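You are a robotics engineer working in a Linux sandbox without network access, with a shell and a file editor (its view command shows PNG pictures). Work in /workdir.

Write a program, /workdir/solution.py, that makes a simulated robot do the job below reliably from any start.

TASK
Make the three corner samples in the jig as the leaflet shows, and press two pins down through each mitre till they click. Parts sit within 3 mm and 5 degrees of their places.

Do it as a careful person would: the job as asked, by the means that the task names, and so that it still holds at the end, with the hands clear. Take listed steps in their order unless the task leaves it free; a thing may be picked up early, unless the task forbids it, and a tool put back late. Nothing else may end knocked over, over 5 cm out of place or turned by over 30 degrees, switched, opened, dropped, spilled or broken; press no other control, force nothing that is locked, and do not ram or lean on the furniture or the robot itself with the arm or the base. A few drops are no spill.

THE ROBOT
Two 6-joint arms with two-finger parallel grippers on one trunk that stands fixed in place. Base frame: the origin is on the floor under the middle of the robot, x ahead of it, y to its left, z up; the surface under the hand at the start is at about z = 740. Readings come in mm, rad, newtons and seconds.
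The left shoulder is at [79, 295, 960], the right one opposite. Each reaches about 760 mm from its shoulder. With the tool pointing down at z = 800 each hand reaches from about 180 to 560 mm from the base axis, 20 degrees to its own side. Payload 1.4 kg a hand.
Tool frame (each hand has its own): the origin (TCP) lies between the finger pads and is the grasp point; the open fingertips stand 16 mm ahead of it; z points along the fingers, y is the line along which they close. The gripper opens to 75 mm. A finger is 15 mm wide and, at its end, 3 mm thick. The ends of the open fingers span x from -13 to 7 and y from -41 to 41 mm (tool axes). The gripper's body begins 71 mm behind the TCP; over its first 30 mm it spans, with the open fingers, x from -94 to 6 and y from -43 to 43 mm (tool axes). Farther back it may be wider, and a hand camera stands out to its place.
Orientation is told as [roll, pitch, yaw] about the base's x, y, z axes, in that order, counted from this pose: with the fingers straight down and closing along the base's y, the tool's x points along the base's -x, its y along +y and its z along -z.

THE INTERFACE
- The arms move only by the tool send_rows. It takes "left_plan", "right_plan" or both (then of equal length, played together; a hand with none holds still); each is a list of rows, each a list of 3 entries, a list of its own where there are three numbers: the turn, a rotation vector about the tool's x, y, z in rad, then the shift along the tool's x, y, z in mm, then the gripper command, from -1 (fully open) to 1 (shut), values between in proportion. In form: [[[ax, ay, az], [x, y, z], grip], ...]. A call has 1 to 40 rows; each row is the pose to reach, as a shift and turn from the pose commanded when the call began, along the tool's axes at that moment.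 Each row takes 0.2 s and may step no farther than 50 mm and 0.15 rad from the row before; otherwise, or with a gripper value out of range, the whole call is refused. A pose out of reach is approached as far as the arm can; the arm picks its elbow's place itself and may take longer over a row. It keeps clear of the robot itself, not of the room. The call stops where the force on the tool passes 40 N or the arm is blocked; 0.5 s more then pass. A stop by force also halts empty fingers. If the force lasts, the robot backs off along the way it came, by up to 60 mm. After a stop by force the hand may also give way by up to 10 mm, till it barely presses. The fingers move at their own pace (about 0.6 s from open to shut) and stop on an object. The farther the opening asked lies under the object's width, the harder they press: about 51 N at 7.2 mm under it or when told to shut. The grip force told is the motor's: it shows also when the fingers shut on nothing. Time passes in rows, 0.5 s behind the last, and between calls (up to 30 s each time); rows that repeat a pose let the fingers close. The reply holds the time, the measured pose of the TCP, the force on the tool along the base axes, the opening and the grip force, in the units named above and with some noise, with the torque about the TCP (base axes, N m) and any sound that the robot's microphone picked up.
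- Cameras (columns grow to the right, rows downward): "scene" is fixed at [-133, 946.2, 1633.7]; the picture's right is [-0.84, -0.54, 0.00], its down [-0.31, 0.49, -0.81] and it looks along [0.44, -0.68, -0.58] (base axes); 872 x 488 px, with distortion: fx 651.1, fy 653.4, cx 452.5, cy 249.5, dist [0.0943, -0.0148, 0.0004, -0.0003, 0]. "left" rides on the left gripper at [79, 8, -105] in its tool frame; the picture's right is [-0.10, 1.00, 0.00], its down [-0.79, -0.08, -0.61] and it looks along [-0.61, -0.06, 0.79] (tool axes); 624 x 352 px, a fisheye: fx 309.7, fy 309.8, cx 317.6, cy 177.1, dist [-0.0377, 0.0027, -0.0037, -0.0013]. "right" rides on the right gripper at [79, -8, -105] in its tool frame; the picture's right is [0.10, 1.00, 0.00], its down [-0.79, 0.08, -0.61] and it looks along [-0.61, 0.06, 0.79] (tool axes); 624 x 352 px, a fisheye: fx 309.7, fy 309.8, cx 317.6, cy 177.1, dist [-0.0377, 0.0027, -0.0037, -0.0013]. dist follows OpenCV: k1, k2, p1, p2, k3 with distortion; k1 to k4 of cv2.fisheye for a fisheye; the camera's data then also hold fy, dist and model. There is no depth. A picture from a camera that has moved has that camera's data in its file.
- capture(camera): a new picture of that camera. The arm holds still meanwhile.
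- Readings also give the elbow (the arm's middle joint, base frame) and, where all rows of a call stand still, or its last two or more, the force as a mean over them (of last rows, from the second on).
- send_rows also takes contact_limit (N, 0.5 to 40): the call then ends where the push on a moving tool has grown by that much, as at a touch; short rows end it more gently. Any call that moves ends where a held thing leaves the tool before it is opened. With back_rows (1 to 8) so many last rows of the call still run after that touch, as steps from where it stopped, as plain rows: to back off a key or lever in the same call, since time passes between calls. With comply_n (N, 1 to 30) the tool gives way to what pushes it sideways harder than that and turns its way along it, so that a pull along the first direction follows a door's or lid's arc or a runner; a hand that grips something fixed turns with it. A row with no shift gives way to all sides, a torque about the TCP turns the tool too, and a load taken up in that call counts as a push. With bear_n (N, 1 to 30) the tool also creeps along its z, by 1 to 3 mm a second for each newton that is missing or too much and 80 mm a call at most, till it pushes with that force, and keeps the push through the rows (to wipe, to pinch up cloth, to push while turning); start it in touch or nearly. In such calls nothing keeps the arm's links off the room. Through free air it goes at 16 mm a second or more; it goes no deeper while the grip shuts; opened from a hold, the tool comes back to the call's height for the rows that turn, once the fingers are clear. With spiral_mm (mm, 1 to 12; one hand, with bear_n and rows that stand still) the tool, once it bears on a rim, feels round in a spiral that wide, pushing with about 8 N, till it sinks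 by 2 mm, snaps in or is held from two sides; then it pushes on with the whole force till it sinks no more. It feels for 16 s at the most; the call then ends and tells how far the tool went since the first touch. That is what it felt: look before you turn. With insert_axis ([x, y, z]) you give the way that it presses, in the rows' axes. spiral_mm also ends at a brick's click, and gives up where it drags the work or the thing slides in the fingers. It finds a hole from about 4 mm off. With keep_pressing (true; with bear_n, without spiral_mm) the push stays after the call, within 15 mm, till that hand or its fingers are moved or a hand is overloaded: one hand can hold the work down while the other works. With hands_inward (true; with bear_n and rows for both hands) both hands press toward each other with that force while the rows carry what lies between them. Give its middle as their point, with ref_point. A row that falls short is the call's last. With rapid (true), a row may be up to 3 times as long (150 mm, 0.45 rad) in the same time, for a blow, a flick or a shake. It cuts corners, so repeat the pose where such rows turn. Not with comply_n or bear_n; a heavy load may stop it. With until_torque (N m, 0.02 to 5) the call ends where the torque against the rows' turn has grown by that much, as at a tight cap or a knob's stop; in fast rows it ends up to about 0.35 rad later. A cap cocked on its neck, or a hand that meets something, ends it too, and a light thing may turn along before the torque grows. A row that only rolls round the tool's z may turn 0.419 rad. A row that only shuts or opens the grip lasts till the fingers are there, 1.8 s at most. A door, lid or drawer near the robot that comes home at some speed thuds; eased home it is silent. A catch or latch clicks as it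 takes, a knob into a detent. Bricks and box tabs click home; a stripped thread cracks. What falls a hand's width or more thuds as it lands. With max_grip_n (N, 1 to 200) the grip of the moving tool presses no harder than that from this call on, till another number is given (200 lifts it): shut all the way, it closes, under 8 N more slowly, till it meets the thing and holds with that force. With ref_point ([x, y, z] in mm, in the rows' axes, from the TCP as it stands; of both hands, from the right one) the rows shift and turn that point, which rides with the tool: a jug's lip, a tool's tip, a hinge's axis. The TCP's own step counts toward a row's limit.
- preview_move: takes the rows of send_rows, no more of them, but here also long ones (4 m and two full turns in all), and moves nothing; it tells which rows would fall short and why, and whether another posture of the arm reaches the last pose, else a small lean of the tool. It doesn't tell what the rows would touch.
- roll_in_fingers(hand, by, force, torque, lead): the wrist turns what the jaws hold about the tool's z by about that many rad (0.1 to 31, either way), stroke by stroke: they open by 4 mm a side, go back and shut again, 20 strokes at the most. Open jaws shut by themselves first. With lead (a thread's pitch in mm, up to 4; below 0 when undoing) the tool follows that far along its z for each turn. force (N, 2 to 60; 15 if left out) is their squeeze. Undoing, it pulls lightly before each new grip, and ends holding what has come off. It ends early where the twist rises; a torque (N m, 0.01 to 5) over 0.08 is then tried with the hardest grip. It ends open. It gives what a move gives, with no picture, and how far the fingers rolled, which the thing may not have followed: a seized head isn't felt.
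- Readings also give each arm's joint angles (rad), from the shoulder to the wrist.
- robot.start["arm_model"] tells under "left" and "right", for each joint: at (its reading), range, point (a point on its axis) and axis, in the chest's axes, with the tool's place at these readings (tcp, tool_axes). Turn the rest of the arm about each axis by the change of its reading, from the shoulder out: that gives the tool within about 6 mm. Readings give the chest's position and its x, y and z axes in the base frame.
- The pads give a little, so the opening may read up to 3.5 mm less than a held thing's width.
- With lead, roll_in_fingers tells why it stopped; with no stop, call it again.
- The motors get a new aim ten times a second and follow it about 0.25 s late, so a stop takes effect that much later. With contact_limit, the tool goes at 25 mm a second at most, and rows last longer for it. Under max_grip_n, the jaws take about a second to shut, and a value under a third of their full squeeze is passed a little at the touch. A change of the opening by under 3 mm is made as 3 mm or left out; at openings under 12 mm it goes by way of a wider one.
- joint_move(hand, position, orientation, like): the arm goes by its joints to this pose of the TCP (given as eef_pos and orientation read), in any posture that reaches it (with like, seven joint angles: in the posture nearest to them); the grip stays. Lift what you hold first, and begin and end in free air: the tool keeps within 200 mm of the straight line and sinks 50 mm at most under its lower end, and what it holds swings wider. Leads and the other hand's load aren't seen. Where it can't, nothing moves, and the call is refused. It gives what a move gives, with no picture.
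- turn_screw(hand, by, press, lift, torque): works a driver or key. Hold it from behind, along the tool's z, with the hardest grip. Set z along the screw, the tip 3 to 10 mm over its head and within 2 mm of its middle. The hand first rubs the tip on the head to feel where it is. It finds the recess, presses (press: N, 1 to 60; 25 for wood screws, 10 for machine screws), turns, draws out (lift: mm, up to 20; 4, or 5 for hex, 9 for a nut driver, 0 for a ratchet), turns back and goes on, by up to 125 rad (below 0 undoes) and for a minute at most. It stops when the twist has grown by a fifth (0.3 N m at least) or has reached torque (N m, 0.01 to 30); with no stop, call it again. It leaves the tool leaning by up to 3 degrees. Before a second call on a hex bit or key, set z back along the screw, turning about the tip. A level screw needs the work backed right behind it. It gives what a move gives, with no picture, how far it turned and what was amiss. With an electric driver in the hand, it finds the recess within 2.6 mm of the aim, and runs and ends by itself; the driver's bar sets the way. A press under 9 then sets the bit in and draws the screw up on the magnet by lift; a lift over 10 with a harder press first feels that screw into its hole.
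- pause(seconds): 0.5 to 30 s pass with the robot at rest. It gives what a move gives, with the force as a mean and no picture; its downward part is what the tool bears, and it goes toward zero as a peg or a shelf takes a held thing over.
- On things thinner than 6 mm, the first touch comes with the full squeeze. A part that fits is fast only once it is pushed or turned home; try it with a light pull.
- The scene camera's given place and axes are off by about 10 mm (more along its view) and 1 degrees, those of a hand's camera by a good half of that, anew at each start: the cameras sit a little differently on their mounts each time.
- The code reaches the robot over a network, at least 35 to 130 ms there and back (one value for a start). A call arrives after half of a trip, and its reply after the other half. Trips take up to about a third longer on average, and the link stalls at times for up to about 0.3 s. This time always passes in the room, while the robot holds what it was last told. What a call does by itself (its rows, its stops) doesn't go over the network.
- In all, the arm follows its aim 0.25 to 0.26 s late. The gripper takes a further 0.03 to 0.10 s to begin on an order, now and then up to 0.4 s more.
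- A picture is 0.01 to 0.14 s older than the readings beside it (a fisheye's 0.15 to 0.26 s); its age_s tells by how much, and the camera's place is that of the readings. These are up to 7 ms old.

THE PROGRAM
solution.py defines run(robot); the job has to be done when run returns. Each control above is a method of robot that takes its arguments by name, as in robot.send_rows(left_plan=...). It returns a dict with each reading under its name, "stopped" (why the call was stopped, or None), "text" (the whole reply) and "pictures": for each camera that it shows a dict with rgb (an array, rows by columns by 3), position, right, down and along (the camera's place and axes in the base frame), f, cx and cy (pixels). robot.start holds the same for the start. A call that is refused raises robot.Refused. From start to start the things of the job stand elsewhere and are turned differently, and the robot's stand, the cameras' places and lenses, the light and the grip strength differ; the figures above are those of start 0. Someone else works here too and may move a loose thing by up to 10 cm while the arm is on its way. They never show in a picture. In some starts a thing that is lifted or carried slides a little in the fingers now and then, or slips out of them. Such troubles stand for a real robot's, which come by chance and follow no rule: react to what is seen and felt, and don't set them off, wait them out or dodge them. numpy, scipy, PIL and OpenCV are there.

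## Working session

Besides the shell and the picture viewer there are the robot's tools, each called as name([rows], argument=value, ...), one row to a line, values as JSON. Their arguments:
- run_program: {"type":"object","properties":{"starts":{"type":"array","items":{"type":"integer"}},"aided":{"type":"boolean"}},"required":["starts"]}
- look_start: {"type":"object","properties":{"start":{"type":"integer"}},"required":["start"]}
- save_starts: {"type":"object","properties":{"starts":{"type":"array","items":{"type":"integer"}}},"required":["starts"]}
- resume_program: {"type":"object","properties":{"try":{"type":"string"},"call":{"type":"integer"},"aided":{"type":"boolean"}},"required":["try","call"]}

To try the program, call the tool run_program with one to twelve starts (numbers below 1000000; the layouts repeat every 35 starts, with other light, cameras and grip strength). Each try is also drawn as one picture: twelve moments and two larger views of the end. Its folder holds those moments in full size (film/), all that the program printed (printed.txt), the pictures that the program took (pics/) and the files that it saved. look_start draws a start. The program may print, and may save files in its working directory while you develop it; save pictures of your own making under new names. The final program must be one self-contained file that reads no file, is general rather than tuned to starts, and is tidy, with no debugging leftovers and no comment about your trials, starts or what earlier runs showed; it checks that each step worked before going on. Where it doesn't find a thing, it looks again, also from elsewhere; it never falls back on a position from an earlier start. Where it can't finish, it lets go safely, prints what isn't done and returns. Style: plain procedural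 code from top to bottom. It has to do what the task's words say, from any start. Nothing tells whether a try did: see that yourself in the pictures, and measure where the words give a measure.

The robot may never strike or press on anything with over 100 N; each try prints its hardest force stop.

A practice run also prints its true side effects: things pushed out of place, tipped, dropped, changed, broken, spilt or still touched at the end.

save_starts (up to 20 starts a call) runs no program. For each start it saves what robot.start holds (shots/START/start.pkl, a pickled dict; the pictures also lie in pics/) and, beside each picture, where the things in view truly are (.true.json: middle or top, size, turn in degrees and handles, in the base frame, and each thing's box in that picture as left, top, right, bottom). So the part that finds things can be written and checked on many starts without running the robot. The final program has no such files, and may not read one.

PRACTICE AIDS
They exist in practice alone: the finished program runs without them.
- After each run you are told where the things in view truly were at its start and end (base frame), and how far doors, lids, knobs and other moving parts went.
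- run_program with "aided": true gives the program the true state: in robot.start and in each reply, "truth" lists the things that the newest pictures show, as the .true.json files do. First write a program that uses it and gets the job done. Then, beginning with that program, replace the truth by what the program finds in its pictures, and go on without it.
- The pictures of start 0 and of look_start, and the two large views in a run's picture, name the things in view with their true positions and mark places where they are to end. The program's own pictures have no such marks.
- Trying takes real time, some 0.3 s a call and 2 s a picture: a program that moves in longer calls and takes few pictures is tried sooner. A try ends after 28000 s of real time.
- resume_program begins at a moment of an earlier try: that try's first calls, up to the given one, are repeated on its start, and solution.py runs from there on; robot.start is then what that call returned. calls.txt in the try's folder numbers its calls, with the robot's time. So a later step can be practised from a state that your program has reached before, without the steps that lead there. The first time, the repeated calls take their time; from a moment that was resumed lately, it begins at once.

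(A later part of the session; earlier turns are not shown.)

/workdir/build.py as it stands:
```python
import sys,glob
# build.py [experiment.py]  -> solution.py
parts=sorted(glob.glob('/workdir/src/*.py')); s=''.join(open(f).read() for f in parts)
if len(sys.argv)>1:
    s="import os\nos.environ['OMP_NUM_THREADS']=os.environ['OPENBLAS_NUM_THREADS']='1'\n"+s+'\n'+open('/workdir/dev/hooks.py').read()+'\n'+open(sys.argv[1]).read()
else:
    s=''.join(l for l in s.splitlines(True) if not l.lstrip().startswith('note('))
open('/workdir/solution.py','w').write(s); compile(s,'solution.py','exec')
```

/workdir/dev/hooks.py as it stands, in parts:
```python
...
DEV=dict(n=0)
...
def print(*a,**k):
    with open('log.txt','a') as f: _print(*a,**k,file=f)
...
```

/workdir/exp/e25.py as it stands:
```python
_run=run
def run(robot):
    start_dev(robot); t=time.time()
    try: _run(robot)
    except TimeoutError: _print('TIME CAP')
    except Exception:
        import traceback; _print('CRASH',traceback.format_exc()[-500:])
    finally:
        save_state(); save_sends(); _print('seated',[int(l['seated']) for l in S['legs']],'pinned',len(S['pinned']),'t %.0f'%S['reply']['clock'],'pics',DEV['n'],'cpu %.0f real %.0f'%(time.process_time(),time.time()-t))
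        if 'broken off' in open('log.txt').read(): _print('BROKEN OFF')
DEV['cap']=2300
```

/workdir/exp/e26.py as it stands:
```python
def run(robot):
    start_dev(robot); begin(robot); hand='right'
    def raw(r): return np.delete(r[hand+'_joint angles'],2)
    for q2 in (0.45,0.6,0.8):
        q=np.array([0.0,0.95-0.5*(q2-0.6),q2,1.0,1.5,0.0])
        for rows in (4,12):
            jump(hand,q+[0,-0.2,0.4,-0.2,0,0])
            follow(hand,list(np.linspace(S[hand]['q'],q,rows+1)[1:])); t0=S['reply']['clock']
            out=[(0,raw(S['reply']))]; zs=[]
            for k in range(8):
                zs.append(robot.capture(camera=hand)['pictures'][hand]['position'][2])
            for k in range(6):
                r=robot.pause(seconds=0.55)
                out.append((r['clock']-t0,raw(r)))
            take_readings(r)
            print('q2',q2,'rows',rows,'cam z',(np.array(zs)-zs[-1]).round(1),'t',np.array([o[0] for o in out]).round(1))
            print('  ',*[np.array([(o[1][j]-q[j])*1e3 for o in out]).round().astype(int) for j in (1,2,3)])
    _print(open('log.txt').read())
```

```bash
cd /workdir && cat src/j_run.py && cat dev/hooks.py
```

```text
# ---------------------------------------------------------------- the job

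EASY_REACH = 502  # the board's distance up to which the arms have bend to spare at the jig


def seat_legs():
    """Seats the uprights, and then the lying legs on them; each gets a second chance."""
    for kind in LEG_AXES:
        for colour in 2 * LEG_COLOURS:
            upright, lying = station_legs(colour)
            leg = upright if kind == 'upright' else lying
            if not leg['seated'] and (leg is upright or upright['seated']):
                seat_leg(leg)


def do_job():
    """The leaflet's steps: the uprights, the lying legs, the outer pins and the inner pins.

    A far board is drawn nearer. That may topple loose legs, so it waits for the pins where the legs can do without.
    """
    survey()
    beyond = S['board'][0, 3] - EASY_REACH
    if beyond < 53:
        seat_legs()
    if beyond > 13:
        draw_board(min(beyond, 34) if beyond < 53 else 42)
    seat_legs()
    from_left = sorted(S['holes'], key=lambda name: -S['holes'][name][1])
    for name in S['holes']:
        if all(leg['seated'] for leg in station_legs(name[0])) and set_pin(from_left.index(name), name):
            S['pinned'].append(name)


def let_go(hand):
    """Sets down on the board what the hand still holds."""
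    if S[hand]['holds']:
        put(hand, {})
    elif holds_pin(hand):
        lay_down_pin(hand, {'head': HEAD_IN_HAND, 'tip': HEAD_IN_HAND + PIN_LENGTH * UP}, 60 * SIDE[hand], 0, 0.2)


def run(robot):
    begin(robot)
    try:
        do_job()
    except (robot.Refused, ArithmeticError, LookupError, TypeError, ValueError) as error:
        note(__import__('traceback').format_exc())
        print(f'The job was broken off: {error!r}')
    for hand in HANDS:
        let_go(hand)
        park(hand)
    undone = [f"the {leg['colour']} {leg['kind']} leg is not in the jig" for leg in S['legs'] if not leg['seated']]
    undone += [f"the {colour} sample's {('outer', 'inner')[k]} pin is not home" for colour, k in S['holes']
               if (colour, k) not in S['pinned']]
    print('Not done: ' + '; '.join(undone) + '.' if undone else 'All three samples are made and pinned.')
import pickle,time,sys
cv2.setNumThreads(1)
np.set_printoptions(precision=2,suppress=True,linewidth=200)
DEV=dict(n=0)
_locate=locate
def locate(hand,picture,strained=False):
    t=time.process_time(); e=tool_now(hand); p=_locate(hand,picture,strained); DEV['n']+=1; DEV['T']=p['tool']; x=offset(p['tool'],e)
    d={k:v for k,v in p.items() if k not in('soft','own')}; a=S[hand]
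    pickle.dump(dict(pic=d,hand=hand,tag=DEV.get('tag',''),gap=a['gap'],mount=a['mount'],q=a['q'],holds=a['holds'] and (a['holds'].get('kind'),a['holds'].get('colour')),grasp=a.get('grasp'),board=S['board'],jig=S['jig'],
        legs=[(l['kind'],l['colour'],l['pose']) for l in S['legs']],truth=DEV.get('truth')),open('c%03d.pkl'%DEV['n'],'wb'))
    if DEV.get('v',1): print('  pic',DEV['n'],hand[0],'%.2f %d'%(p['fit']['score'],p['fit']['due']),x[:3],x[3:]*1e3,'%.1fs'%(time.process_time()-t))
    return p
def capture(camera):
    r=listen(S['robot'].capture(camera=camera)); DEV['truth']=r.get('truth'); dev_board(DEV['truth'])
    if S['reply']['clock']>DEV.get('cap',1e9): raise TimeoutError
    return prepared(r['pictures'][camera])
def deg(T): return Rotation.from_matrix(T[:3,:3]).as_euler('xyz',degrees=True)
def go(hand,T,step=35):
    q=joints_for(hand,T); ok=follow(hand,between(hand,S[hand]['q'],q,step))
    if not ok: print('GO',S['reply']['stopped'],S['reply']['text'][:200])
def extra(): return ' | '.join(l for l in S['reply']['text'].split('\n') if not l.startswith(('left_','right_','chest','clock','left joints','right joints')))
_print=print
def print(*a,**k):
    with open('log.txt','a') as f: _print(*a,**k,file=f)
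def resumed(robot,path):
    S.clear(); S.update(pickle.load(open('/workdir/runs/'+path+'/S.pkl','rb'))); S['robot']=robot; S['reply']=robot.start; build_models()
    for l in S['legs']: l['body']=S['leg body'][l['kind'],l['colour']]
def save_state():
    pickle.dump({k:v for k,v in S.items() if k not in('robot','reply')},open('S.pkl','wb'))
def pin_truth(name):
    if not DEV.get('aided'): return ''
    h=np.array([JIG_X,STATION_Y[name[0]]+HOLES_Y[name[1]],SAMPLE_TOP]); ps=[(apply(DEV['B'],t['centre'])-h+(0,0,12.5),t['tilt']) for t in DEV['truth'] or [] if t['name']=='corner pin']
    ps=[p for p in ps if norm(p[0][:2])<6]
    return '| '+' '.join('%s t%d'%(p.round(1),t) for p,t in ps)
note=print
def mm(x): return np.round(x*[1,1,1,1e3,1e3,1e3],1)
def describe(leg,m):
    T=tools_at(m['from'],m['grasp']); G=tools_at(m['to'],m['grasp'])
    return '%s n%d c%.1f w%.0f skew%.1f from %s %s to %s %s %s'%(m['hand'],m['moves'],m['cost'],m['width'],m['from']['cost'],T[:3,3].round(),T[:3,2],G[:3,3].round(),G[:3,2],'seat%.1f'%m['to']['cost'] if 'seat' in m['to'] else 'rest')
exec(open('/workdir/dev/truth.py').read())
def peek(hand):
    if DEV.get('aided'): DEV['truth']=S['robot'].capture(camera=hand).get('truth')
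def legtruth(hand,leg=None):
    if not DEV.get('aided'): return ''
    if hand: peek(hand)
    leg=DEV['leg']=leg or S[hand]['holds'] or DEV['leg']; B=DEV['B']; at=held_pose(hand)[:3,3] if leg['pose'] is None else leg['pose'][:3,3]
    ts=[t for t in DEV['truth'] if leg['kind'] in t['name']]
    if not ts: return 'unseen'
    t=min(ts,key=lambda t:norm(apply(B,t['centre'])-at)); j=[u for u in DEV['truth'] if 'jig' in u['name']]
    return '| true %s y%d t%d %s'%((apply(B,t['centre'])-seat(leg)[:3,3]-(-.4,0,.5)).round().astype(int),t['yaw']+90,t['tilt'],' '.join('JIG %s %d'%((apply(B,u['centre'])-(60,0,49)).round().astype(int),u['tilt']) for u in j if u['tilt'] or norm(apply(B,u['centre'])[:2]-(60,0))>1.5))
def start_dev(robot):
    DEV['v']=0; dev_board(robot.start.get('truth'))
def dev_board(th):
    if th and 'B' not in DEV and any('board' in t['name'] for t in th): DEV.update(aided=True,B=inv(truth_board(th)))
_send=send; DEV['sends']=[]
def send(hand,aims,**k):
    a=S[hand]; before=(a['aim'].copy(),a['q'].copy()); ok=_send(hand,aims,**k)
    DEV['sends'].append((hand,sys._getframe(1).f_code.co_name,len(aims),*before,a['aim'].copy(),a['q'].copy(),DEV['n'],DEV.get('tag'),a['force'])); return ok
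def save_sends(): pickle.dump(DEV['sends'],open('sends.pkl','wb'))

DEV['hole']=('red',0)
def loose_truth(found=None,tool=None,pin=None):
    if not DEV.get('aided'): return ''
    at=found['head']+12.5*found['shank'] if found else apply(tool,(pin['head']+pin['tip'])/2) if pin else DEV['T'][:3,3]
    ts=[(apply(DEV['B'],t['centre']),t) for t in DEV['truth'] or [] if t['name']=='corner pin']
    if not ts: return '| unseen'
    c,t=min(ts,key=lambda x:norm(x[0]-at)); way=found['shank'] if found else tool[:3,:3]@unit(pin['tip']-pin['head']) if pin else UP
    return '| true %s t%d d %s along %.1f est t%.0f'%(c.round(1),t['tilt'],(at-c).round(1),(at-c)@way,np.degrees(np.arccos(-way[2])))
def held_truth(pin):
    if not DEV.get('aided'): return ''
    tool=DEV['T']; at=apply(tool,(pin['head']+pin['tip'])/2); ts=[(apply(DEV['B'],t['centre']),t) for t in DEV['truth'] or [] if t['name']=='corner pin']
    ts=[x for x in ts if norm(x[0]-at)<15]
    if not ts: return '|'
    c,t=min(ts,key=lambda x:norm(x[0]-at)); return '| err %s t%d est t%.0f'%((at-c).round(1),t['tilt'],np.degrees(np.arccos(-(tool[:3,:3]@unit(pin['tip']-pin['head']))[2])))
```

```bash
cd /workdir && cat src/i_loose.py
```

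```text
# ---------------------------------------------------------------- finding a pin that has fallen

ALONG_PIN = np.r_[np.linspace(1, PIN_LENGTH - 2, 12), -5, -3, PIN_LENGTH + 2, PIN_LENGTH + 4]  # on it, then beyond its ends


def shifted(image, step):
    return cv2.warpAffine(image, np.c_[np.eye(2), step], image.shape[1::-1], borderMode=cv2.BORDER_REPLICATE)


def mark_streaks(picture):
    """Adds maps to a located picture: how far the known scene is, and for eight directions how much a thin line
    stands out at each pixel, with how much that tells."""
    uv = grid(np.arange(0, 352, 2.0), np.arange(0, 624, 2.0))[:, ::-1]
    rays, pins = pixel_rays(picture, uv), [(S['pin body'], shift(top)) for top in S['pins'] if top is not None]
    distance, _, material, normal = cast(seen_from(picture['pose'], world_items() + pins) + picture['own'], rays)
    distance = np.minimum(distance, 2000)
    free = in_frame(picture, uv) & (material != MATERIAL['hand']) & (material != MATERIAL['unknown'])
    free, plain, distance, face = [np.kron(a.reshape(176, 312), np.ones((2, 2))).astype(np.float32) for a in (
        free, material <= MATERIAL['green'], distance, (normal * rays).sum(1) * distance + 1000 * material)]
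    edgeless = np.where(cv2.morphologyEx(face, cv2.MORPH_GRADIENT, np.ones((4, 4))) < 0.1, 1, 0.15)
    plain, streaks = cv2.erode(plain, np.ones((5, 5))), []
    for c, s in zip(np.cos(np.arange(8) * np.pi / 8), np.sin(np.arange(8) * np.pi / 8)):
        middle = sum(shifted(picture['soft'], (t * c, t * s)) for t in range(-2, 3)) / 5 + 10
        left, right = shifted(middle, (-3 * s, 3 * c)), shifted(middle, (3 * s, -3 * c))
        share = ((middle - left) * (right - left)).sum(2) / (((right - left) ** 2).sum(2) + 1)
        ground = np.log(np.maximum(left + np.clip(share, -0.1, 1.1)[..., None] * (right - left), 5))
        change = np.log(middle) - ground
        greyer = -(change * unit(ground - ground.mean(2, keepdims=True))).sum(2)
        streak = np.hypot(np.maximum(greyer, 0), change.mean(2) * (0.1 + 0.4 * plain))
        tells = edgeless / (1 + (norm(np.log(left / right)) / 0.25) ** 2)
        streaks.append(np.dstack([tells * np.tanh(np.maximum(streak - 0.008, 0) / 0.05), tells]))
    picture['distance'] = cv2.erode(distance, np.ones((3, 3))) * cv2.erode(free, np.ones((7, 7)))
    picture['streaks'] = (255 * np.vstack(streaks)).round().astype(np.uint8)


def pin_shows(pictures, heads, shanks):
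    """How well the pictures show a pin with each of these heads and directions, from 0 to 1."""
    sums = np.zeros((len(heads), len(ALONG_PIN), 2)) + (0, 75)
    for picture in pictures:
        P = apply(inv(picture['pose']), heads[:, None] + ALONG_PIN[:, None] * shanks[:, None])
        uv = project(picture, P)
        way = uv[:, 11] - uv[:, 0]
        direction = np.round(np.arctan2(way[:, 1], way[:, 0]) * 8 / np.pi) % 8
        weight = in_frame(picture, uv) * (norm(P) < sample(picture['distance'], uv) + 4) * np.minimum(norm(way) / 25, 1.7)[:, None] ** 2
        sums += weight[..., None] * sample(picture['streaks'], uv + direction[:, None, None] * (0, 352))
    shown = sums[..., 0] / sums[..., 1]
    return shown[:, :12].mean(1) - 0.3 * shown[:, 12:].mean(1)


def fit_pin(pictures, heads, shanks, reach):
    """Breeds a pin's head and direction from these seeds till the pictures show it best."""
    world, random = obstacles(), np.random.default_rng(0)
    near = ((world['high'] > heads[0] - 45) & (world['low'] < heads[0] + 45)).all(1)
    for spread in np.geomspace(reach, 0.2, 14):
        room = depths(world['planes'][near], np.vstack([heads + t * shanks for t in (0, 12, PIN_LENGTH)])).min(1, initial=9).reshape(3, -1)
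        misfit = np.minimum(np.abs(room - 1.2), 5).min(0) + np.maximum(0.5 - room, 0).sum(0) + np.minimum(room[[0, 2]] - 2, 5).clip(0).sum(0) / 4
        on_bead = (np.abs(heads + 12 * shanks - (JIG_X - 12.2, 0, 108)) < (4.2, 190, 12)).all(1)  # it looks much like a pin
        shows = pin_shows(pictures, heads, shanks) - 0.03 * misfit - 0.3 * on_bead
        order = np.argsort(-shows)
        best, parents = {'head': heads[order[0]], 'shank': shanks[order[0]], 'shows': shows[order[0]]}, np.resize(order[:20], 400)
        steps = random.normal(size=(2, 400, 3)) * spread * (random.random((400, 3)) < 0.7) * (np.arange(400) >= 20)[:, None]
        ends = heads[parents] + steps[0], heads[parents] + PIN_LENGTH * shanks[parents] + 0.7 * steps.sum(0)
        shanks = unit(ends[1] - ends[0])
        heads = (ends[0] + ends[1] - PIN_LENGTH * shanks) / 2
    return best


def seek_pin(pictures, place, reach):
    """The likeliest pins in the pictures within reach of a place, the best first."""
    seeds, shanks, random = [], [], np.random.default_rng(0)
    for picture in pictures:
        if 'streaks' not in picture:
            mark_streaks(picture)
        streaks = picture['streaks'][..., 0].reshape(8, 352, 624) / 255
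        strength = gaussian_filter(streaks.max(0), 2) * (picture['distance'] > 0)
        v, u = np.nonzero((strength == cv2.dilate(strength, np.ones((5, 5)))) & (strength > 0.1))
        angle, eye = streaks[:, v, u].argmax(0) * np.pi / 8, picture['pose'][:3, 3]
        ray, next_ray = [pixel_rays(picture, np.c_[u + t * np.cos(angle), v + t * np.sin(angle)]) @ picture['pose'][:3, :3].T for t in (0, 1)]
        spots = eye + ray * (picture['distance'][v, u, None] - 1)
        use = np.argsort(-strength[v, u] * (norm((spots - place)[:, :2]) < reach))[:150]
        seeds.append(spots[use])
        shanks.append(unit(np.cross(np.cross(ray, next_ray), UP))[use])
    seeds, shanks = np.repeat(np.vstack(seeds), 24, 0), np.repeat(np.vstack(shanks), 24, 0)
    shanks = unit(shanks + random.normal(size=seeds.shape) * 0.15)
    heads = seeds + random.normal(size=seeds.shape) * 0.7 - shanks * random.uniform(4, 21, (len(seeds), 1))
    shows, fits = pin_shows(pictures, heads, shanks) - (norm((seeds - place)[:, :2]) > reach), []
    for _ in range(6):
        near = norm(seeds - seeds[shows.argmax()]) < 14
        fits.append(fit_pin(pictures, heads[near], shanks[near], 3))
        shows[near] = -1
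    return sorted(fits, key=lambda fit: -fit['shows'])


def head_shows(picture, found):
    """How much wider than its shank a found pin looks, each half mm from 6 mm before its head to 6 mm beyond its tip."""
    view = inv(picture['pose'])
    P = apply(view, found['head'] + np.arange(-6, PIN_LENGTH + 6.1, 0.5)[:, None] * found['shank'])
    across = np.cross(unit(P), view[:3, :3] @ found['shank'])
    uv = project(picture, P[:, None] + np.array([-3.8, -1.5, 1.5, 3.8])[:, None] * unit(across)[:, None])
    logs = np.log(sample(picture['soft'], uv) + 10)
    wide = np.tanh(np.c_[norm(logs[:, 0] - logs[:, 1]), norm(logs[:, 3] - logs[:, 2])] / 0.3)
    bulge = np.sqrt(np.maximum(wide - 0.5 * np.roll(wide, 7, 0) - 0.5 * np.roll(wide, -7, 0), 0).prod(1))
    shown = (in_frame(picture, uv) & (norm(P)[:, None] < sample(picture['distance'], uv) + 6)).all(1)
    return bulge * shown * norm(across) * (180 / norm(P)) ** 3


def refit_pin(pictures, found, ends):
    """Fits a found pin anew with the latest pictures, and sets its head at that one of these ends where it looks widest."""
    for picture in pictures:
        if 'streaks' not in picture:
            mark_streaks(picture)
    found = fit_pin(pictures, found['head'][None], found['shank'][None], 2)
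    along = np.arange(-6, PIN_LENGTH + 6.1, 0.5)
    bulge = gaussian_filter(sum(head_shows(picture, found) for picture in pictures), 1)
    bulge += 0.08 + 1.2 * np.clip(found['shank'][2], -0.06, 0.06) * np.sign(along - PIN_LENGTH / 2)  # the head's end lies higher
    bulge *= sum(np.exp(-0.5 * ((along - end) / 2.5) ** 2) for end in ends)
    way = np.sign(PIN_LENGTH / 2 - along[bulge.argmax()])
    note('   refit', DEV['n'], '%.2f' % found['shows'], found['head'], found['shank'], along[bulge.argmax()], '%.2f %.2f' % (bulge[:37].max(), bulge[37:].max()), loose_truth(found))
    head = found['head'] + (along[bulge.argmax()] - 0.5 * way) * found['shank']
    return dict(found, head=head, shank=way * found['shank'], sure=abs(bulge[:37].max() - bulge[37:].max()) > 0.17)


def near_viewpoints(hand, place):
    """Postures from which the hand has a near and free view of a place: joint angles, and the camera's poses."""
    mount, world, views = S[hand]['mount'], obstacles(), []
    for yaw, pitch, distance in grid(np.arange(-2, 2.1, 0.4), np.arange(-0.5, 0.6, 0.25), [175, 215, 260]):
        T = tool_pose(place, yaw, pitch) @ shift(-mount[:3, 3] - distance * unit(16 * UP - mount[:3, 3]))
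        q, ray = joints_for(hand, T), apply(inv(T @ mount), place)
        if q is not None and posture_cost(q) < 1.5 and clearance(world, hand_solids(T, 75), 15) == 15:
            if cast(seen_from(T @ mount, world_items()), unit(ray)[None])[0][0] > distance - 3 and arm_clearance(world, hand, q) > 0:
                views.append((q, T @ mount))
    return [np.array(part) for part in zip(*views)] or viewpoints(hand)


def find_pin(hand, place):
    """Looks for a fallen pin, first round the place where it was lost. Gives it with the pictures of it, or None."""
    pictures, spots = [], grid(np.arange(-200, 201, 20.0), np.arange(-440, 441, 20.0), [8.0])
    spots[(np.abs(spots[:, :2] - (JIG_X, 0)) < (15, 180)).all(1), 2] = SAMPLE_TOP
    for reach in (45, 70, 100, 100, 150, 220, 400, 400):
        for _ in range(2 if pictures else 3):
            look_for(spots[norm((spots - place)[:, :2]) < reach], 220, pictures)
        found = seek_pin(pictures, place, reach + 25)[0]
        note('  seek', reach, DEV['n'], '%.2f' % found['shows'], found['head'], found['shank'], loose_truth(found))
        if found['shows'] > 0.3:
            middle = found['head'] + PIN_LENGTH / 2 * found['shank']
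            views = {hand: near_viewpoints(hand, middle)}
            for _ in range(2):
                look_for(middle[None], 170, pictures, views)
            found = refit_pin(pictures, found, (0.5, PIN_LENGTH - 0.5))
            if found['shows'] > 0.66 or found['shows'] > 0.5 and found['sure']:
                return dict(found, pictures=pictures[-4:])
    return None


# ---------------------------------------------------------------- taking up a pin that has fallen

STRIP_X, STRIP_HALF, STRIP_TOP = -59.7, 12.1, 11.6


def grip_spot(found, along):
    """The point of a found pin's axis so far from its head, at the height that it has on what it lies on."""
    spot = found['head'] + along * found['shank']
    room = cast(seen_from(shift(spot + 4 * UP), world_items()), -UP[None])[0][0] - 4
    return spot + (2 - 0.055 * along - room) * UP * (room < 4.5 and abs(found['shank'][2]) < 0.25)


def pin_grip_choices(hand, found, head_cost):
    """The tool's turns for a grip on a fallen pin, each with how far from the head it grips and its pitch, the best first."""
    choices, skews = [], [0, -0.15, 0.15, -0.3, 0.3, -0.6, 0.6, -0.9, 0.9]
    for half, skew, pitch, roll in grid([0, np.pi], skews, np.arange(-0.4, 0.9, 0.1), [0, -0.13, 0.13]):
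        R = rot_z(np.arctan2(*found['shank'][1::-1]) + half + skew) @ rot_x(roll) @ rot_y(-pitch) @ DOWN
        x, y, z = found['shank'] @ R
        q = inverse(hand, S[hand]['stand'] @ pose(R, found['head']) @ shift(-14 * UP))
        cost = 4 * pitch ** 2 + 100 * roll ** 2 + posture_cost(q)
        lean = abs(np.arctan2(x, z) - 0.33) - 0.47  # what the arm can't take off the pin's lean
        if joint_margins(q).min() > 0 and abs(y) < 0.32 and lean < 1.46:
            choices.append((cost + head_cost + 15 * y ** 2 + 25 * max(lean - 0.9, 0) ** 2, 0.5, pitch, R))
        if joint_margins(q).min() > -0.1:
            choices += [(cost + 2 + 3 * y ** 2 + along / 10, along, pitch, R) for along in (9, 13, 17)]
    return [choice[1:] for choice in sorted(choices, key=lambda choice: choice[0])]


def fits(hand, world, T, opening):
    return clearance(world, hand_solids(T, opening), 1) > 0.2 and joints_for(hand, T) is not None


def open_place(hand, world, R, pad, shank, y):
    """The tool's pose for laying a pin that it holds by the shank into the open, along the strip if it can. Or None."""
    way = unit(np.cross(R[:, 1], UP) * (np.cross(R[:, 1], UP) @ shank))
    turns = np.arange(-3, 3.1, 0.25)
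    ways = np.array([rot_z(turn) @ way for turn in turns])
    for turn in turns[np.argsort(0.1 * np.abs(turns) - np.abs(ways[:, 1]) - ways @ (0.2, 0.3 * SIDE[hand], 0))]:
        T = pose(rot_z(turn) @ R, (CORRIDOR_X, np.clip(y, -200, 200), 4)) @ shift(-pad)
        if fits(hand, world, T, 13) and fits(hand, world, shift(20 * UP) @ T, 13):
            return T
    return None


def plan_pin_grip(hand, found, head_cost):
    """How to grip a fallen pin by its head or else, to move it into the open, by its shank. None if neither can be done."""
    world = obstacles()
    for along, pitch, R in pin_grip_choices(hand, found, head_cost):
        spot, pad = grip_spot(found, along), np.array([0.3 + np.clip(13 * pitch, -3.3, 3.6 if along < 1 else 4.6), 0, 12])
        fingers = hand_solids(pose(R, spot + 0.2 * UP) @ shift(-pad), 4)[:2]
        pad[2] += np.clip(-clearance(world, fingers, 0.5) / -R[2, 2], 0, 2.9 if along < 1 else 3.4)
        for opening, aside in ((11, 0), (11, -2), (11, 2), (7, -1), (7, 1))[:3 if along < 1 else 5]:
            opening += 14 * (found['shank'] @ R)[1] ** 2
            T = pose(R, spot) @ shift(-pad - (0, aside, 0))
            if all(fits(hand, world, shift(height * UP) @ T, opening + 1) for height in (0.9 + 4 * abs(R[2, 1]), 25)):
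                place = open_place(hand, world, R, pad, found['shank'], spot[1]) if along > 1 else T
                if place is not None:
                    return {'turn': R, 'pad': pad + (0, aside, 0), 'along': along, 'opening': opening, 'open place': place}
    return None


def grip_fallen_pin(hand, found, grip):
    """Shuts the fingers slowly on a fallen pin with their tips on the ground, and lifts it. Gives it in the tool's frame."""
    R, pad, S[hand]['opening'] = grip['turn'], grip['pad'], grip['opening']
    move_to(hand, pose(R, grip_spot(found, grip['along']) + 25 * UP) @ shift(-pad))
    found.update(refit_pin(found['pictures'] + [look(hand)], found, (0.5,)))
    spot = grip_spot(found, grip['along'])
    slide_to(hand, pose(R, spot + 7 * UP) @ shift(-pad))
    height = aim_over(hand, pad, R, lambda picture: spot) or apply(tool_now(hand), pad)[2] - spot[2]
    dip(hand, pad, height + (5 if pad[2] > 12.5 else 0))
    if grip['opening'] > 10:
        set_gap(hand, 7.0)
    tool = look(hand, True)['tool']
    note('   down', DEV['n'], apply(tool, pad) - spot, pad, S[hand]['gap'], S[hand]['force'], loose_truth(found))
    for force in (7, 200):
        set_gap(hand, 0.0, max_grip_n=force)
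    head, shank = apply(inv(tool), spot) * (1, 0, 1), found['shank'] @ tool[:3, :3]
    note('   shut', S[hand]['gap'], S['reply'][hand + '_finger_force'], head, shank)
    ease(hand)
    slide_to(hand, shift(20 * UP) @ tool_now(hand), 5)
    return {'head': head, 'tip': head + PIN_LENGTH * shank}


def leaning_pose(pin, foot, lean, pitch, length=PIN_LENGTH):
    """The pose of a pitched tool whose pin leans away from the robot over a foot."""
    head = foot + (length * np.sin(lean), 0, max(PIN_LENGTH * np.cos(lean), 4.5))
    return tool_pose(head, 0, pitch) @ shift(-pin['head'])


def plan_swing(hand, pin, foot, lie, pitch):
    """The pin's first lean and the tool's first and last pitch for standing it up over a foot, or None."""
    world, pitches, side = obstacles(), grid(np.arange(-0.4, 0.85, 0.1), np.arange(0, 0.95, 0.1)), np.sign(lie - pitch)
    for first, last in pitches[np.argsort(np.abs(lie - pitches[:, 0]) + 2 * np.abs(pitch - pitches[:, 1]))]:
        lean = side * max(side * (lie - first), 1.05)  # the board flattens a steeper pin, so that its tip is sure to be low
        tools = [leaning_pose(pin, foot, *state) for state in ((lean, first, 29), (lean, first), (0.5 * side, first), (0, last))]
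        tools.append(shift((-30 * max(side, 0), 0, 30)) @ tools[2])  # where the arm aims to push
        if all(fits(hand, world, shift(-1.3 * UP) @ T, 3) for T in tools):
            return lean, first, last
    return None


def stand_pin(hand, pin, y, pitch):
    """Turns a pin between the pads till it hangs straight down from a tool of about that pitch.

    Its tip is set against the strip's side, and its head is pushed up over the tip, step by step. Tells whether it did.
    """
    lie = np.arctan2(*(pin['tip'] - pin['head'])[::2])
    side = np.sign(lie - pitch)
    foot = np.array([STRIP_X + side * (STRIP_HALF + 0.6), y, 2.0])
    plan = abs(lie - pitch) > 0.15 and plan_swing(hand, pin, foot, lie, pitch)
    if not plan:
        return False
    (lean, now, last), push, went = plan, 0.0, True
    move_to(hand, shift(20 * UP) @ leaning_pose(pin, foot, lean, now, 29))
    look(hand)
    slide_to(hand, leaning_pose(pin, foot, lean, now, 29), 5)
    settle(hand, leaning_pose(pin, foot, lean, now, 26), pin['head'], (1.5, 1, 0.03), 4)
    note('   swing', DEV['n'], 'lie %.2f first %.2f last %.2f' % (lie, now, last), loose_truth(None, tool_now(hand), pin))
    for step in range(16):
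        before, goal = lean, side * max(side * lean - 0.22 * (step > 0), 0)
        now += np.clip(last - now, -0.2, 0.2) * (abs(lean) < 0.6 or not went)
        force = np.array([-np.clip(3.5 * np.sin(goal) + side * push, -8, 8), 0, 0])
        went = follow(hand, [joints_toward(hand, leaning_pose(pin, foot, goal, now))] * 2, leading(hand, pin['head'], force))
        tool = look(hand, True)['tool']
        away = np.clip(side * (apply(tool, pin['head'])[0] - foot[0]) / (PIN_LENGTH - 0.7), -1, 1)
        lean = side * min(np.arcsin(away), side * before + 0.08, 1.45)
        note('    lean %.2f pitch %.2f' % (lean, now), force[0].round(1), apply(tool, pin['head']) - foot, S[hand]['force'], S[hand]['gap'], loose_truth(None, tool, pin)[:30])
        if side * lean < 0.1 and abs(last - now) < 0.01 or not holds_pin(hand):
            break
        push = push + 1 if step and side * (before - lean) < 0.06 and side * lean > 0.1 else 0.6 * push
    across = (pin['tip'] - pin['head'])[1] / 2
    lean *= 1.8 if side * lean < 0 else 1  # past upright it turns about the strip's edge
    way = np.array([-np.sin(lean), 0, -np.cos(lean)]) @ tool[:3, :3] * (1, 0, 1)
    pin['tip'] = pin['head'] + (0, across, 0) + np.sqrt(PIN_LENGTH ** 2 - across ** 2) * unit(way)
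    note('   swung', DEV['n'], loose_truth(None, tool, pin))
    ease(hand)
    slide_to(hand, shift((4 * side, 0, 20)) @ tool_now(hand), 5)
    return True


def recover_pin(hand, place, y, pitch):
    """Finds a pin that was lost over a place and takes it up by its head. Gives it in the tool's frame, or None."""
    moved = missed = False
    for _ in range(8):
        found = find_pin(hand, place)
        grip = found and plan_pin_grip(hand, found, -5 if moved else 6 * (missed or not found['sure']))
        note('  fallen', found and (found['head'], found['shank']), grip and (grip['along'], grip['pad'], grip['turn'][:, 2], grip['turn'][:, 1]))
        if grip is None:
            return None
        park(OTHER[hand])
        pin, moved = grip_fallen_pin(hand, found, grip), grip['along'] > 1
        if moved:
            move_to(hand, shift(20 * UP) @ grip['open place'])
            look(hand)
            slide_to(hand, grip['open place'], 5)
            set_gap(hand, 12.0)
            slide_to(hand, shift(20 * UP) @ tool_now(hand))
        elif holds_pin(hand):
            stand_pin(hand, pin, y, pitch)
            if holds_pin(hand):
                doubt_pin(pin, 1.5, 1.5, 4)
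                return pin
        place, missed = apply(tool_at(hand, S[hand]['shut at']), HEAD_IN_HAND), not moved
    return None


def retake_pin(hand, name, y, yaw, pitch):
    """Takes up the pin that the hand has just lost, be it in its hole or fallen. Gives it in the tool's frame, or None."""
    place = apply(tool_at(hand, S[hand]['shut at']), HEAD_IN_HAND)
    note('  PIN LOST', place, extra())
    pin = norm(place - S['holes'][name] - 15 * UP) < 20 and take_pin(hand, S['holes'][name] + 16 * UP, yaw, pitch, (0,))
    if pin:
        doubt_pin(pin, 1.5, 2, 3)
    return pin or recover_pin(hand, place, y, pitch)


def ready_pin(hand, pin, name, y, pick_yaw, yaw, pitch):
    """Measures the held pin; if it has shifted in the fingers, it is stood up as needed and its tip is felt.
    Gives the tool's turn for setting it in its hole, or None if it is held too badly for that."""
    for attempt in range(5):
        seen = inspect_pin(hand, pin, y, pick_yaw)
        if not holds_pin(hand) or pin['shifted'] and not seen:
            return None
        R = upright_turn(hand, pin, name, yaw, pitch)
        lean = np.arccos(min((R @ unit(pin['head'] - pin['tip']))[2], 1))
        note('   ready', seen, pin['shifted'], pin['head'], pin['tip'], 'lean %.2f room %.1f' % (lean, head_room(pin, R)), held_truth(pin))
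        if lean > 0.17 and attempt < 3 and stand_pin(hand, pin, y, pitch):
            doubt_pin(pin, 1.5, 1.5, 4)
        elif lean > 0.35 or head_room(pin, R) > 12:
            return None
        elif pin['shifted']:
            feel_tip(hand, pin, name, R)
        else:
            return R
    return None


def set_pin(k, name):
    """Brings a pin from the strip through a hole. Tells whether it clicked home."""
    plan = plan_pin(k, name)
    note('pin', name, plan and (plan[0], np.round(plan[1:], 2)), 't %.0f' % S['reply']['clock'], DEV.update(hole=name) or '')
    if plan is None:
        return False
    hand, pitch, pick_yaw, yaw = plan
    park(OTHER[hand])
    y, S['drift'], deadline = PIN_PLACES[k][1], rot_z(yaw) @ (0.45, 0, 0), S['reply']['clock'] + PIN_PATIENCE
    pin, S['pins'][k], S['clicked'] = take_pin(hand, S['pins'][k], pick_yaw, pitch, (0, 1, 2)), None, False
    for aside in PIN_SEARCH:
        pin = pin if pin and holds_pin(hand) else retake_pin(hand, name, y, yaw, pitch)
        if not pin:
            return False
        R = ready_pin(hand, pin, name, y, pick_yaw, yaw, pitch)
        if R is None and holds_pin(hand):
            lay_down_pin(hand, pin, y, pick_yaw, pitch)
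        height = None if R is None else enter_hole(hand, pin, name, R, rot_z(yaw) @ (*aside, 0))
        if height is not None and drive_pin(hand, name, height + 1, yaw, pitch):
            return True
        if S['reply']['clock'] > deadline:
            break
    if holds_pin(hand):
        lay_down_pin(hand, pin, y, pick_yaw, pitch)
    return False
```

```bash
cd /workdir && cp exp/e25.py exp/e26.py && cat >> exp/e26.py <<'EOF'

_guided=pin_is_guided; DEV['forced']=set()
def pin_is_guided(hand,pin,name,R):
    ok=_guided(hand,pin,name,R)
    if name in (('black',1),) and name not in DEV['forced']:
        DEV['forced'].add(name); print('   FORCED'); return False
    return ok
EOF
grep -n "LEG_COLOURS =" src/*.py; grep -n "S\['holes'\] =" src/*.py; python build.py exp/e26.py && python -c "
import solution" && echo ok; for s in 537 539 541 543 556 574 561 563 529 536 572 576; do echo -n "$s:$((s%35)) "; done
```

```text
src/c_models.py:5:LEG_COLOURS = ('red', 'grey', 'black')
src/d_arm.py:370:    S['holes'] = {(colour, k): np.array([JIG_X, STATION_Y[colour] + y, SAMPLE_TOP])
ok
537:12 539:14 541:16 543:18 556:31 574:14 561:1 563:3 529:4 536:11 572:12 576:16 
```

run_program(starts=[537,539,541,543,556,574,561,563,529,536,572,576], aided=true)

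```text
start 537: the program ran to its end; ended at 1560 s after 1132 calls; force stops 0; side effects: none; picture: runs/055_start537/film.png
truly, at the start (base frame, mm): upright sample leg middle [538.0, 242.0, 799.0], turned -17.0 degrees; lying sample leg middle [709.0, -327.0, 764.0], turned -77.0 degrees; upright sample leg middle [568.0, 84.0, 799.0], turned 64.0 degrees; lying sample leg middle [444.0, -26.0, 764.0], turned 179.0 degrees; upright sample leg middle [428.0, 106.0, 799.0], turned -90.0 degrees; lying sample leg middle [552.0, -224.0, 764.0], turned -84.0 degrees; keepsake button middle [433.0, 488.0, 750.0], turned -90.0 degrees
truly, at the end (base frame, mm): upright sample leg middle [603.0, 126.0, 811.0], turned -91.0 degrees; lying sample leg middle [603.0, 91.0, 846.0], turned -91.0 degrees; upright sample leg middle [602.0, 2.0, 811.0], turned -91.0 degrees; lying sample leg middle [601.0, -34.0, 846.0], turned -91.0 degrees; upright sample leg middle [600.0, -123.0, 811.0], turned -91.0 degrees; lying sample leg middle [600.0, -159.0, 846.0], turned -91.0 degrees; keepsake button middle [433.0, 488.0, 750.0], turned -90.0 degrees; peg holder middle [433.0, 548.0, 744.0], turned -90.0 degrees; keepsake plate middle [433.0, 588.0, 750.0], turned -90.0 degrees
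seated [1, 1, 1, 1, 1, 1] pinned 6 t 1560 pics 297 cpu 151 real 3480

start 539: the program ran to its end; ended at 1759 s after 1465 calls; force stops 0; side effects: none; picture: runs/055_start539/film.png
truly, at the start (base frame, mm): upright sample leg middle [527.0, 347.0, 799.0], turned 3.0 degrees; lying sample leg middle [467.0, 84.0, 764.0], turned 57.0 degrees; upright sample leg middle [730.0, 469.0, 799.0], turned -141.0 degrees; lying sample leg middle [534.0, -309.0, 764.0], turned 88.0 degrees; upright sample leg middle [581.0, 398.0, 799.0], turned 38.0 degrees; lying sample leg middle [509.0, -130.0, 764.0], turned -89.0 degrees; corner sample job board middle [580.0, 68.0, 757.0], turned -90.0 degrees; pinning jig middle [640.0, 68.0, 798.0], turned -90.0 degrees
truly, at the end (base frame, mm): upright sample leg middle [599.0, 227.0, 811.0], turned -91.0 degrees; lying sample leg middle [599.0, 192.0, 846.0], turned -90.0 degrees; upright sample leg middle [599.0, 102.0, 811.0], turned -91.0 degrees; lying sample leg middle [598.0, 67.0, 846.0], turned -91.0 degrees; upright sample leg middle [597.0, -23.0, 811.0], turned -90.0 degrees; lying sample leg middle [598.0, -58.0, 846.0], turned -90.0 degrees; keepsake button middle [433.0, 588.0, 750.0], turned -90.0 degrees; peg holder middle [433.0, 648.0, 744.0], turned -90.0 degrees; keepsake plate middle [433.0, 688.0, 750.0], turned -90.0 degrees
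seated [1, 1, 1, 1, 1, 1] pinned 6 t 1759 pics 362 cpu 142 real 3589

start 541: the program ran to its end; ended at 1330 s after 1138 calls; force stops 0; side effects: none; picture: runs/055_start541/film.png
truly, at the start (base frame, mm): upright sample leg middle [369.0, 300.0, 799.0], turned -95.0 degrees; lying sample leg middle [688.0, -293.0, 764.0], turned -78.0 degrees; upright sample leg middle [544.0, 346.0, 799.0], turned 12.0 degrees; lying sample leg middle [524.0, -210.0, 764.0], turned -5.0 degrees; upright sample leg middle [633.0, 457.0, 799.0], turned -119.0 degrees; lying sample leg middle [396.0, 167.0, 764.0], turned 71.0 degrees; keepsake button middle [383.0, 588.0, 750.0], turned -90.0 degrees; peg holder middle [383.0, 648.0, 744.0], turned -90.0 degrees; keepsake plate middle [383.0, 688.0, 750.0], turned -90.0 degrees
truly, at the end (base frame, mm): upright sample leg middle [576.0, 229.0, 811.0], turned -90.0 degrees; lying sample leg middle [576.0, 194.0, 846.0], turned -90.0 degrees; upright sample leg middle [576.0, 104.0, 811.0], turned -91.0 degrees; lying sample leg middle [576.0, 69.0, 846.0], turned -91.0 degrees; upright sample leg middle [576.0, -21.0, 811.0], turned -90.0 degrees; lying sample leg middle [576.0, -56.0, 846.0], turned -90.0 degrees; corner pin middle [576.0, 237.0, 851.0], turned 175.0 degrees
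seated [1, 1, 1, 1, 1, 1] pinned 6 t 1330 pics 286 cpu 102 real 2993

start 543: the program ran to its end; ended at 1724 s after 1304 calls; force stops 0; side effects: none; picture: runs/055_start543/film.png
truly, at the start (base frame, mm): upright sample leg middle [392.0, 378.0, 799.0], turned 79.0 degrees; lying sample leg middle [663.0, -357.0, 764.0], turned -60.0 degrees; upright sample leg middle [513.0, 27.0, 799.0], turned -128.0 degrees; lying sample leg middle [422.0, -394.0, 764.0], turned 8.0 degrees; upright sample leg middle [674.0, 107.0, 799.0], turned 63.0 degrees; lying sample leg middle [393.0, -44.0, 764.0], turned -100.0 degrees; corner sample job board middle [530.0, 18.0, 757.0], turned -90.0 degrees; pinning jig middle [590.0, 18.0, 798.0], turned -90.0 degrees
truly, at the end (base frame, mm): upright sample leg middle [422.0, 93.0, 771.0], turned -81.0 degrees; lying sample leg middle [463.0, 64.0, 765.0], turned -81.0 degrees; upright sample leg middle [558.0, 55.0, 811.0], turned -89.0 degrees; lying sample leg middle [559.0, 20.0, 846.0], turned -89.0 degrees; upright sample leg middle [560.0, -70.0, 811.0], turned -89.0 degrees; lying sample leg middle [561.0, -105.0, 846.0], turned -89.0 degrees
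seated [1, 1, 1, 1, 1, 1] pinned 5 t 1724 pics 332 cpu 166 real 3408

start 556: the program ran to its end; ended at 2172 s after 1384 calls; force stops 0; side effects: none; picture: runs/055_start556/film.png
truly, at the start (base frame, mm): upright sample leg middle [379.0, 46.0, 799.0], turned -88.0 degrees; lying sample leg middle [643.0, -482.0, 764.0], turned -17.0 degrees; upright sample leg middle [752.0, 210.0, 749.0], turned 42.0 degrees; lying sample leg middle [403.0, -334.0, 764.0], turned 36.0 degrees; upright sample leg middle [409.0, 420.0, 754.0], turned -19.0 degrees; lying sample leg middle [577.0, -421.0, 758.0], turned -90.0 degrees; keepsake button middle [382.0, 438.0, 750.0], turned -89.0 degrees; peg holder middle [383.0, 498.0, 744.0], turned -90.0 degrees; keepsake plate middle [383.0, 538.0, 750.0], turned -90.0 degrees; corner sample job board middle [530.0, -82.0, 757.0], turned -90.0 degrees; pinning jig middle [590.0, -82.0, 798.0], turned -90.0 degrees
truly, at the end (base frame, mm): upright sample leg middle [561.0, 78.0, 811.0], turned -90.0 degrees; lying sample leg middle [562.0, 43.0, 846.0], turned -90.0 degrees; upright sample leg middle [563.0, -47.0, 811.0], turned -90.0 degrees; lying sample leg middle [563.0, -82.0, 846.0], turned -89.0 degrees; upright sample leg middle [564.0, -172.0, 811.0], turned -90.0 degrees; lying sample leg middle [564.0, -207.0, 846.0], turned -90.0 degrees; keepsake button middle [378.0, 439.0, 750.0], turned -90.0 degrees; peg holder middle [381.0, 498.0, 744.0], turned -92.0 degrees; keepsake plate middle [382.0, 538.0, 750.0], turned -92.0 degrees
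seated [1, 1, 1, 1, 1, 1] pinned 6 t 2172 pics 338 cpu 304 real 4092

start 574: the program ran to its end; ended at 1757 s after 1255 calls; force stops 0; side effects: none; picture: runs/055_start574/film.png
truly, at the start (base frame, mm): upright sample leg middle [527.0, 347.0, 799.0], turned 3.0 degrees; lying sample leg middle [466.0, 84.0, 764.0], turned 57.0 degrees; upright sample leg middle [730.0, 470.0, 799.0], turned -141.0 degrees; lying sample leg middle [534.0, -309.0, 764.0], turned 88.0 degrees; upright sample leg middle [581.0, 398.0, 799.0], turned 38.0 degrees; lying sample leg middle [509.0, -130.0, 764.0], turned -89.0 degrees; corner sample job board middle [580.0, 68.0, 757.0], turned -90.0 degrees; pinning jig middle [640.0, 68.0, 798.0], turned -90.0 degrees
truly, at the end (base frame, mm): upright sample leg middle [595.0, 231.0, 811.0], turned -89.0 degrees; lying sample leg middle [595.0, 195.0, 846.0], turned -90.0 degrees; upright sample leg middle [596.0, 105.0, 811.0], turned -90.0 degrees; lying sample leg middle [597.0, 70.0, 846.0], turned -90.0 degrees; upright sample leg middle [598.0, -19.0, 811.0], turned -89.0 degrees; lying sample leg middle [598.0, -55.0, 846.0], turned -89.0 degrees; keepsake button middle [433.0, 588.0, 750.0], turned -90.0 degrees; peg holder middle [433.0, 648.0, 744.0], turned -90.0 degrees; keepsake plate middle [433.0, 688.0, 750.0], turned -90.0 degrees
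seated [1, 1, 1, 1, 1, 1] pinned 6 t 1756 pics 305 cpu 273 real 3580

start 561: the program ran to its end; ended at 1458 s after 1058 calls; force stops 0; side effects: none; picture: runs/055_start561/film.png
truly, at the start (base frame, mm): upright sample leg middle [329.0, 112.0, 799.0], turned -96.0 degrees; lying sample leg middle [360.0, -345.0, 764.0], turned 41.0 degrees; upright sample leg middle [682.0, 76.0, 784.0], turned 89.0 degrees; lying sample leg middle [322.0, 25.0, 764.0], turned 73.0 degrees; upright sample leg middle [385.0, -86.0, 799.0], turned -22.0 degrees; lying sample leg middle [386.0, -244.0, 764.0], turned -41.0 degrees; corner sample job board middle [480.0, -82.0, 757.0], turned -90.0 degrees; pinning jig middle [540.0, -82.0, 798.0], turned -90.0 degrees; keepsake button middle [333.0, 438.0, 750.0], turned -90.0 degrees
truly, at the end (base frame, mm): upright sample leg middle [541.0, 78.0, 811.0], turned -90.0 degrees; lying sample leg middle [541.0, 42.0, 846.0], turned -90.0 degrees; upright sample leg middle [541.0, -47.0, 811.0], turned -90.0 degrees; lying sample leg middle [540.0, -83.0, 846.0], turned -91.0 degrees; upright sample leg middle [540.0, -172.0, 811.0], turned -90.0 degrees; lying sample leg middle [540.0, -208.0, 846.0], turned -90.0 degrees; keepsake button middle [333.0, 438.0, 750.0], turned -90.0 degrees; peg holder middle [333.0, 498.0, 744.0], turned -90.0 degrees; keepsake plate middle [333.0, 538.0, 750.0], turned -90.0 degrees
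seated [1, 1, 1, 1, 1, 1] pinned 6 t 1458 pics 299 cpu 239 real 3059

start 563: the program ran to its end; ended at 1217 s after 969 calls; force stops 0; side effects: none; picture: runs/055_start563/film.png
truly, at the start (base frame, mm): upright sample leg middle [438.0, 243.0, 799.0], turned 161.0 degrees; lying sample leg middle [399.0, -464.0, 764.0], turned 98.0 degrees; upright sample leg middle [680.0, 213.0, 799.0], turned -102.0 degrees; lying sample leg middle [376.0, -330.0, 764.0], turned -33.0 degrees; upright sample leg middle [562.0, 206.0, 799.0], turned 130.0 degrees; lying sample leg middle [527.0, -373.0, 764.0], turned 148.0 degrees; keepsake button middle [383.0, 388.0, 750.0], turned -90.0 degrees; keepsake plate middle [383.0, 488.0, 750.0], turned -90.0 degrees; peg holder middle [383.0, 448.0, 744.0], turned -90.0 degrees; corner sample job board middle [530.0, -132.0, 757.0], turned -90.0 degrees; pinning jig middle [590.0, -132.0, 798.0], turned -90.0 degrees
truly, at the end (base frame, mm): upright sample leg middle [554.0, 27.0, 811.0], turned -91.0 degrees; lying sample leg middle [555.0, -8.0, 846.0], turned -90.0 degrees; upright sample leg middle [555.0, -97.0, 811.0], turned -90.0 degrees; lying sample leg middle [555.0, -133.0, 846.0], turned -90.0 degrees; upright sample leg middle [555.0, -223.0, 811.0], turned -90.0 degrees; lying sample leg middle [556.0, -258.0, 846.0], turned -90.0 degrees; corner pin middle [555.0, 35.0, 850.0], turned -81.0 degrees; keepsake button middle [383.0, 388.0, 750.0], turned -90.0 degrees; keepsake plate middle [383.0, 488.0, 750.0], turned -90.0 degrees; peg holder middle [383.0, 448.0, 744.0], turned -90.0 degrees
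seated [1, 1, 1, 1, 1, 1] pinned 6 t 1217 pics 262 cpu 67 real 2711

start 529: the program ran to its end; ended at 1127 s after 947 calls; force stops 0; side effects: none; picture: runs/055_start529/film.png
truly, at the start (base frame, mm): upright sample leg middle [690.0, 340.0, 799.0], turned -32.0 degrees; lying sample leg middle [674.0, -303.0, 764.0], turned 57.0 degrees; upright sample leg middle [432.0, 244.0, 799.0], turned 105.0 degrees; lying sample leg middle [393.0, 124.0, 764.0], turned 49.0 degrees; upright sample leg middle [445.0, 485.0, 799.0], turned 111.0 degrees; lying sample leg middle [680.0, -184.0, 764.0], turned -98.0 degrees; corner sample job board middle [530.0, 68.0, 757.0], turned -90.0 degrees; keepsake button middle [383.0, 588.0, 750.0], turned -90.0 degrees; pinning jig middle [590.0, 68.0, 798.0], turned -90.0 degrees
truly, at the end (base frame, mm): upright sample leg middle [565.0, 230.0, 811.0], turned -90.0 degrees; lying sample leg middle [566.0, 195.0, 846.0], turned -90.0 degrees; upright sample leg middle [567.0, 105.0, 811.0], turned -90.0 degrees; lying sample leg middle [567.0, 70.0, 846.0], turned -89.0 degrees; upright sample leg middle [568.0, -19.0, 811.0], turned -90.0 degrees; lying sample leg middle [569.0, -54.0, 846.0], turned -90.0 degrees; corner pin middle [565.0, 239.0, 850.0], turned -92.0 degrees
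seated [1, 1, 1, 1, 1, 1] pinned 6 t 1127 pics 258 cpu 75 real 2557

start 536: the program ran to its end; ended at 1388 s after 1222 calls; force stops 0; side effects: none; picture: runs/055_start536/film.png
truly, at the start (base frame, mm): upright sample leg middle [463.0, 343.0, 799.0], turned 99.0 degrees; lying sample leg middle [695.0, -407.0, 764.0], turned 126.0 degrees; upright sample leg middle [681.0, 368.0, 799.0], turned -108.0 degrees; lying sample leg middle [408.0, -239.0, 764.0], turned -95.0 degrees; upright sample leg middle [398.0, 196.0, 799.0], turned 106.0 degrees; lying sample leg middle [406.0, -97.0, 764.0], turned 79.0 degrees; corner sample job board middle [530.0, -32.0, 757.0], turned -90.0 degrees; pinning jig middle [590.0, -32.0, 798.0], turned -90.0 degrees; keepsake button middle [383.0, 488.0, 750.0], turned -90.0 degrees
truly, at the end (base frame, mm): upright sample leg middle [589.0, 128.0, 811.0], turned -90.0 degrees; lying sample leg middle [589.0, 93.0, 846.0], turned -90.0 degrees; upright sample leg middle [590.0, 3.0, 811.0], turned -90.0 degrees; lying sample leg middle [590.0, -32.0, 846.0], turned -90.0 degrees; upright sample leg middle [590.0, -122.0, 811.0], turned -90.0 degrees; lying sample leg middle [590.0, -157.0, 846.0], turned -90.0 degrees; corner pin middle [589.0, 136.0, 850.0], turned -87.0 degrees
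seated [1, 1, 1, 1, 1, 1] pinned 6 t 1388 pics 315 cpu 81 real 3201

start 572: the program ran to its end; ended at 1431 s after 1089 calls; force stops 0; side effects: none; picture: runs/055_start572/film.png
truly, at the start (base frame, mm): upright sample leg middle [538.0, 242.0, 799.0], turned -17.0 degrees; lying sample leg middle [709.0, -327.0, 764.0], turned -77.0 degrees; upright sample leg middle [568.0, 83.0, 799.0], turned 64.0 degrees; lying sample leg middle [444.0, -26.0, 764.0], turned 179.0 degrees; upright sample leg middle [428.0, 106.0, 799.0], turned -91.0 degrees; lying sample leg middle [552.0, -224.0, 764.0], turned -84.0 degrees; keepsake button middle [433.0, 488.0, 750.0], turned -90.0 degrees; peg holder middle [433.0, 548.0, 744.0], turned -90.0 degrees; corner sample job board middle [580.0, -32.0, 757.0], turned -90.0 degrees; pinning jig middle [640.0, -32.0, 798.0], turned -90.0 degrees
truly, at the end (base frame, mm): upright sample leg middle [609.0, 125.0, 811.0], turned -92.0 degrees; lying sample leg middle [608.0, 90.0, 846.0], turned -92.0 degrees; upright sample leg middle [604.0, 1.0, 811.0], turned -92.0 degrees; lying sample leg middle [604.0, -35.0, 846.0], turned -92.0 degrees; upright sample leg middle [601.0, -124.0, 811.0], turned -92.0 degrees; lying sample leg middle [600.0, -160.0, 846.0], turned -92.0 degrees; corner pin middle [609.0, 133.0, 851.0], turned -82.0 degrees; keepsake button middle [433.0, 488.0, 750.0], turned -90.0 degrees; peg holder middle [433.0, 548.0, 744.0], turned -90.0 degrees; keepsake plate middle [433.0, 588.0, 750.0], turned -90.0 degrees
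seated [1, 1, 1, 1, 1, 1] pinned 6 t 1431 pics 276 cpu 152 real 3173

start 576: the program ran to its end; ended at 1154 s after 937 calls; force stops 0; side effects: none; picture: runs/055_start576/film.png
truly, at the start (base frame, mm): upright sample leg middle [369.0, 300.0, 799.0], turned -95.0 degrees; lying sample leg middle [688.0, -293.0, 764.0], turned -78.0 degrees; upright sample leg middle [544.0, 346.0, 799.0], turned 12.0 degrees; lying sample leg middle [524.0, -210.0, 764.0], turned -5.0 degrees; upright sample leg middle [633.0, 457.0, 799.0], turned -119.0 degrees; lying sample leg middle [396.0, 166.0, 764.0], turned 71.0 degrees; corner sample job board middle [530.0, 68.0, 757.0], turned -90.0 degrees; pinning jig middle [590.0, 68.0, 798.0], turned -90.0 degrees
truly, at the end (base frame, mm): upright sample leg middle [560.0, 227.0, 811.0], turned -90.0 degrees; lying sample leg middle [560.0, 192.0, 846.0], turned -90.0 degrees; upright sample leg middle [560.0, 102.0, 811.0], turned -90.0 degrees; lying sample leg middle [561.0, 67.0, 846.0], turned -90.0 degrees; upright sample leg middle [560.0, -23.0, 811.0], turned -90.0 degrees; lying sample leg middle [560.0, -59.0, 846.0], turned -90.0 degrees; corner pin middle [560.0, 235.0, 849.0], turned -30.0 degrees
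seated [1, 1, 1, 1, 1, 1] pinned 6 t 1154 pics 256 cpu 79 real 2548
```

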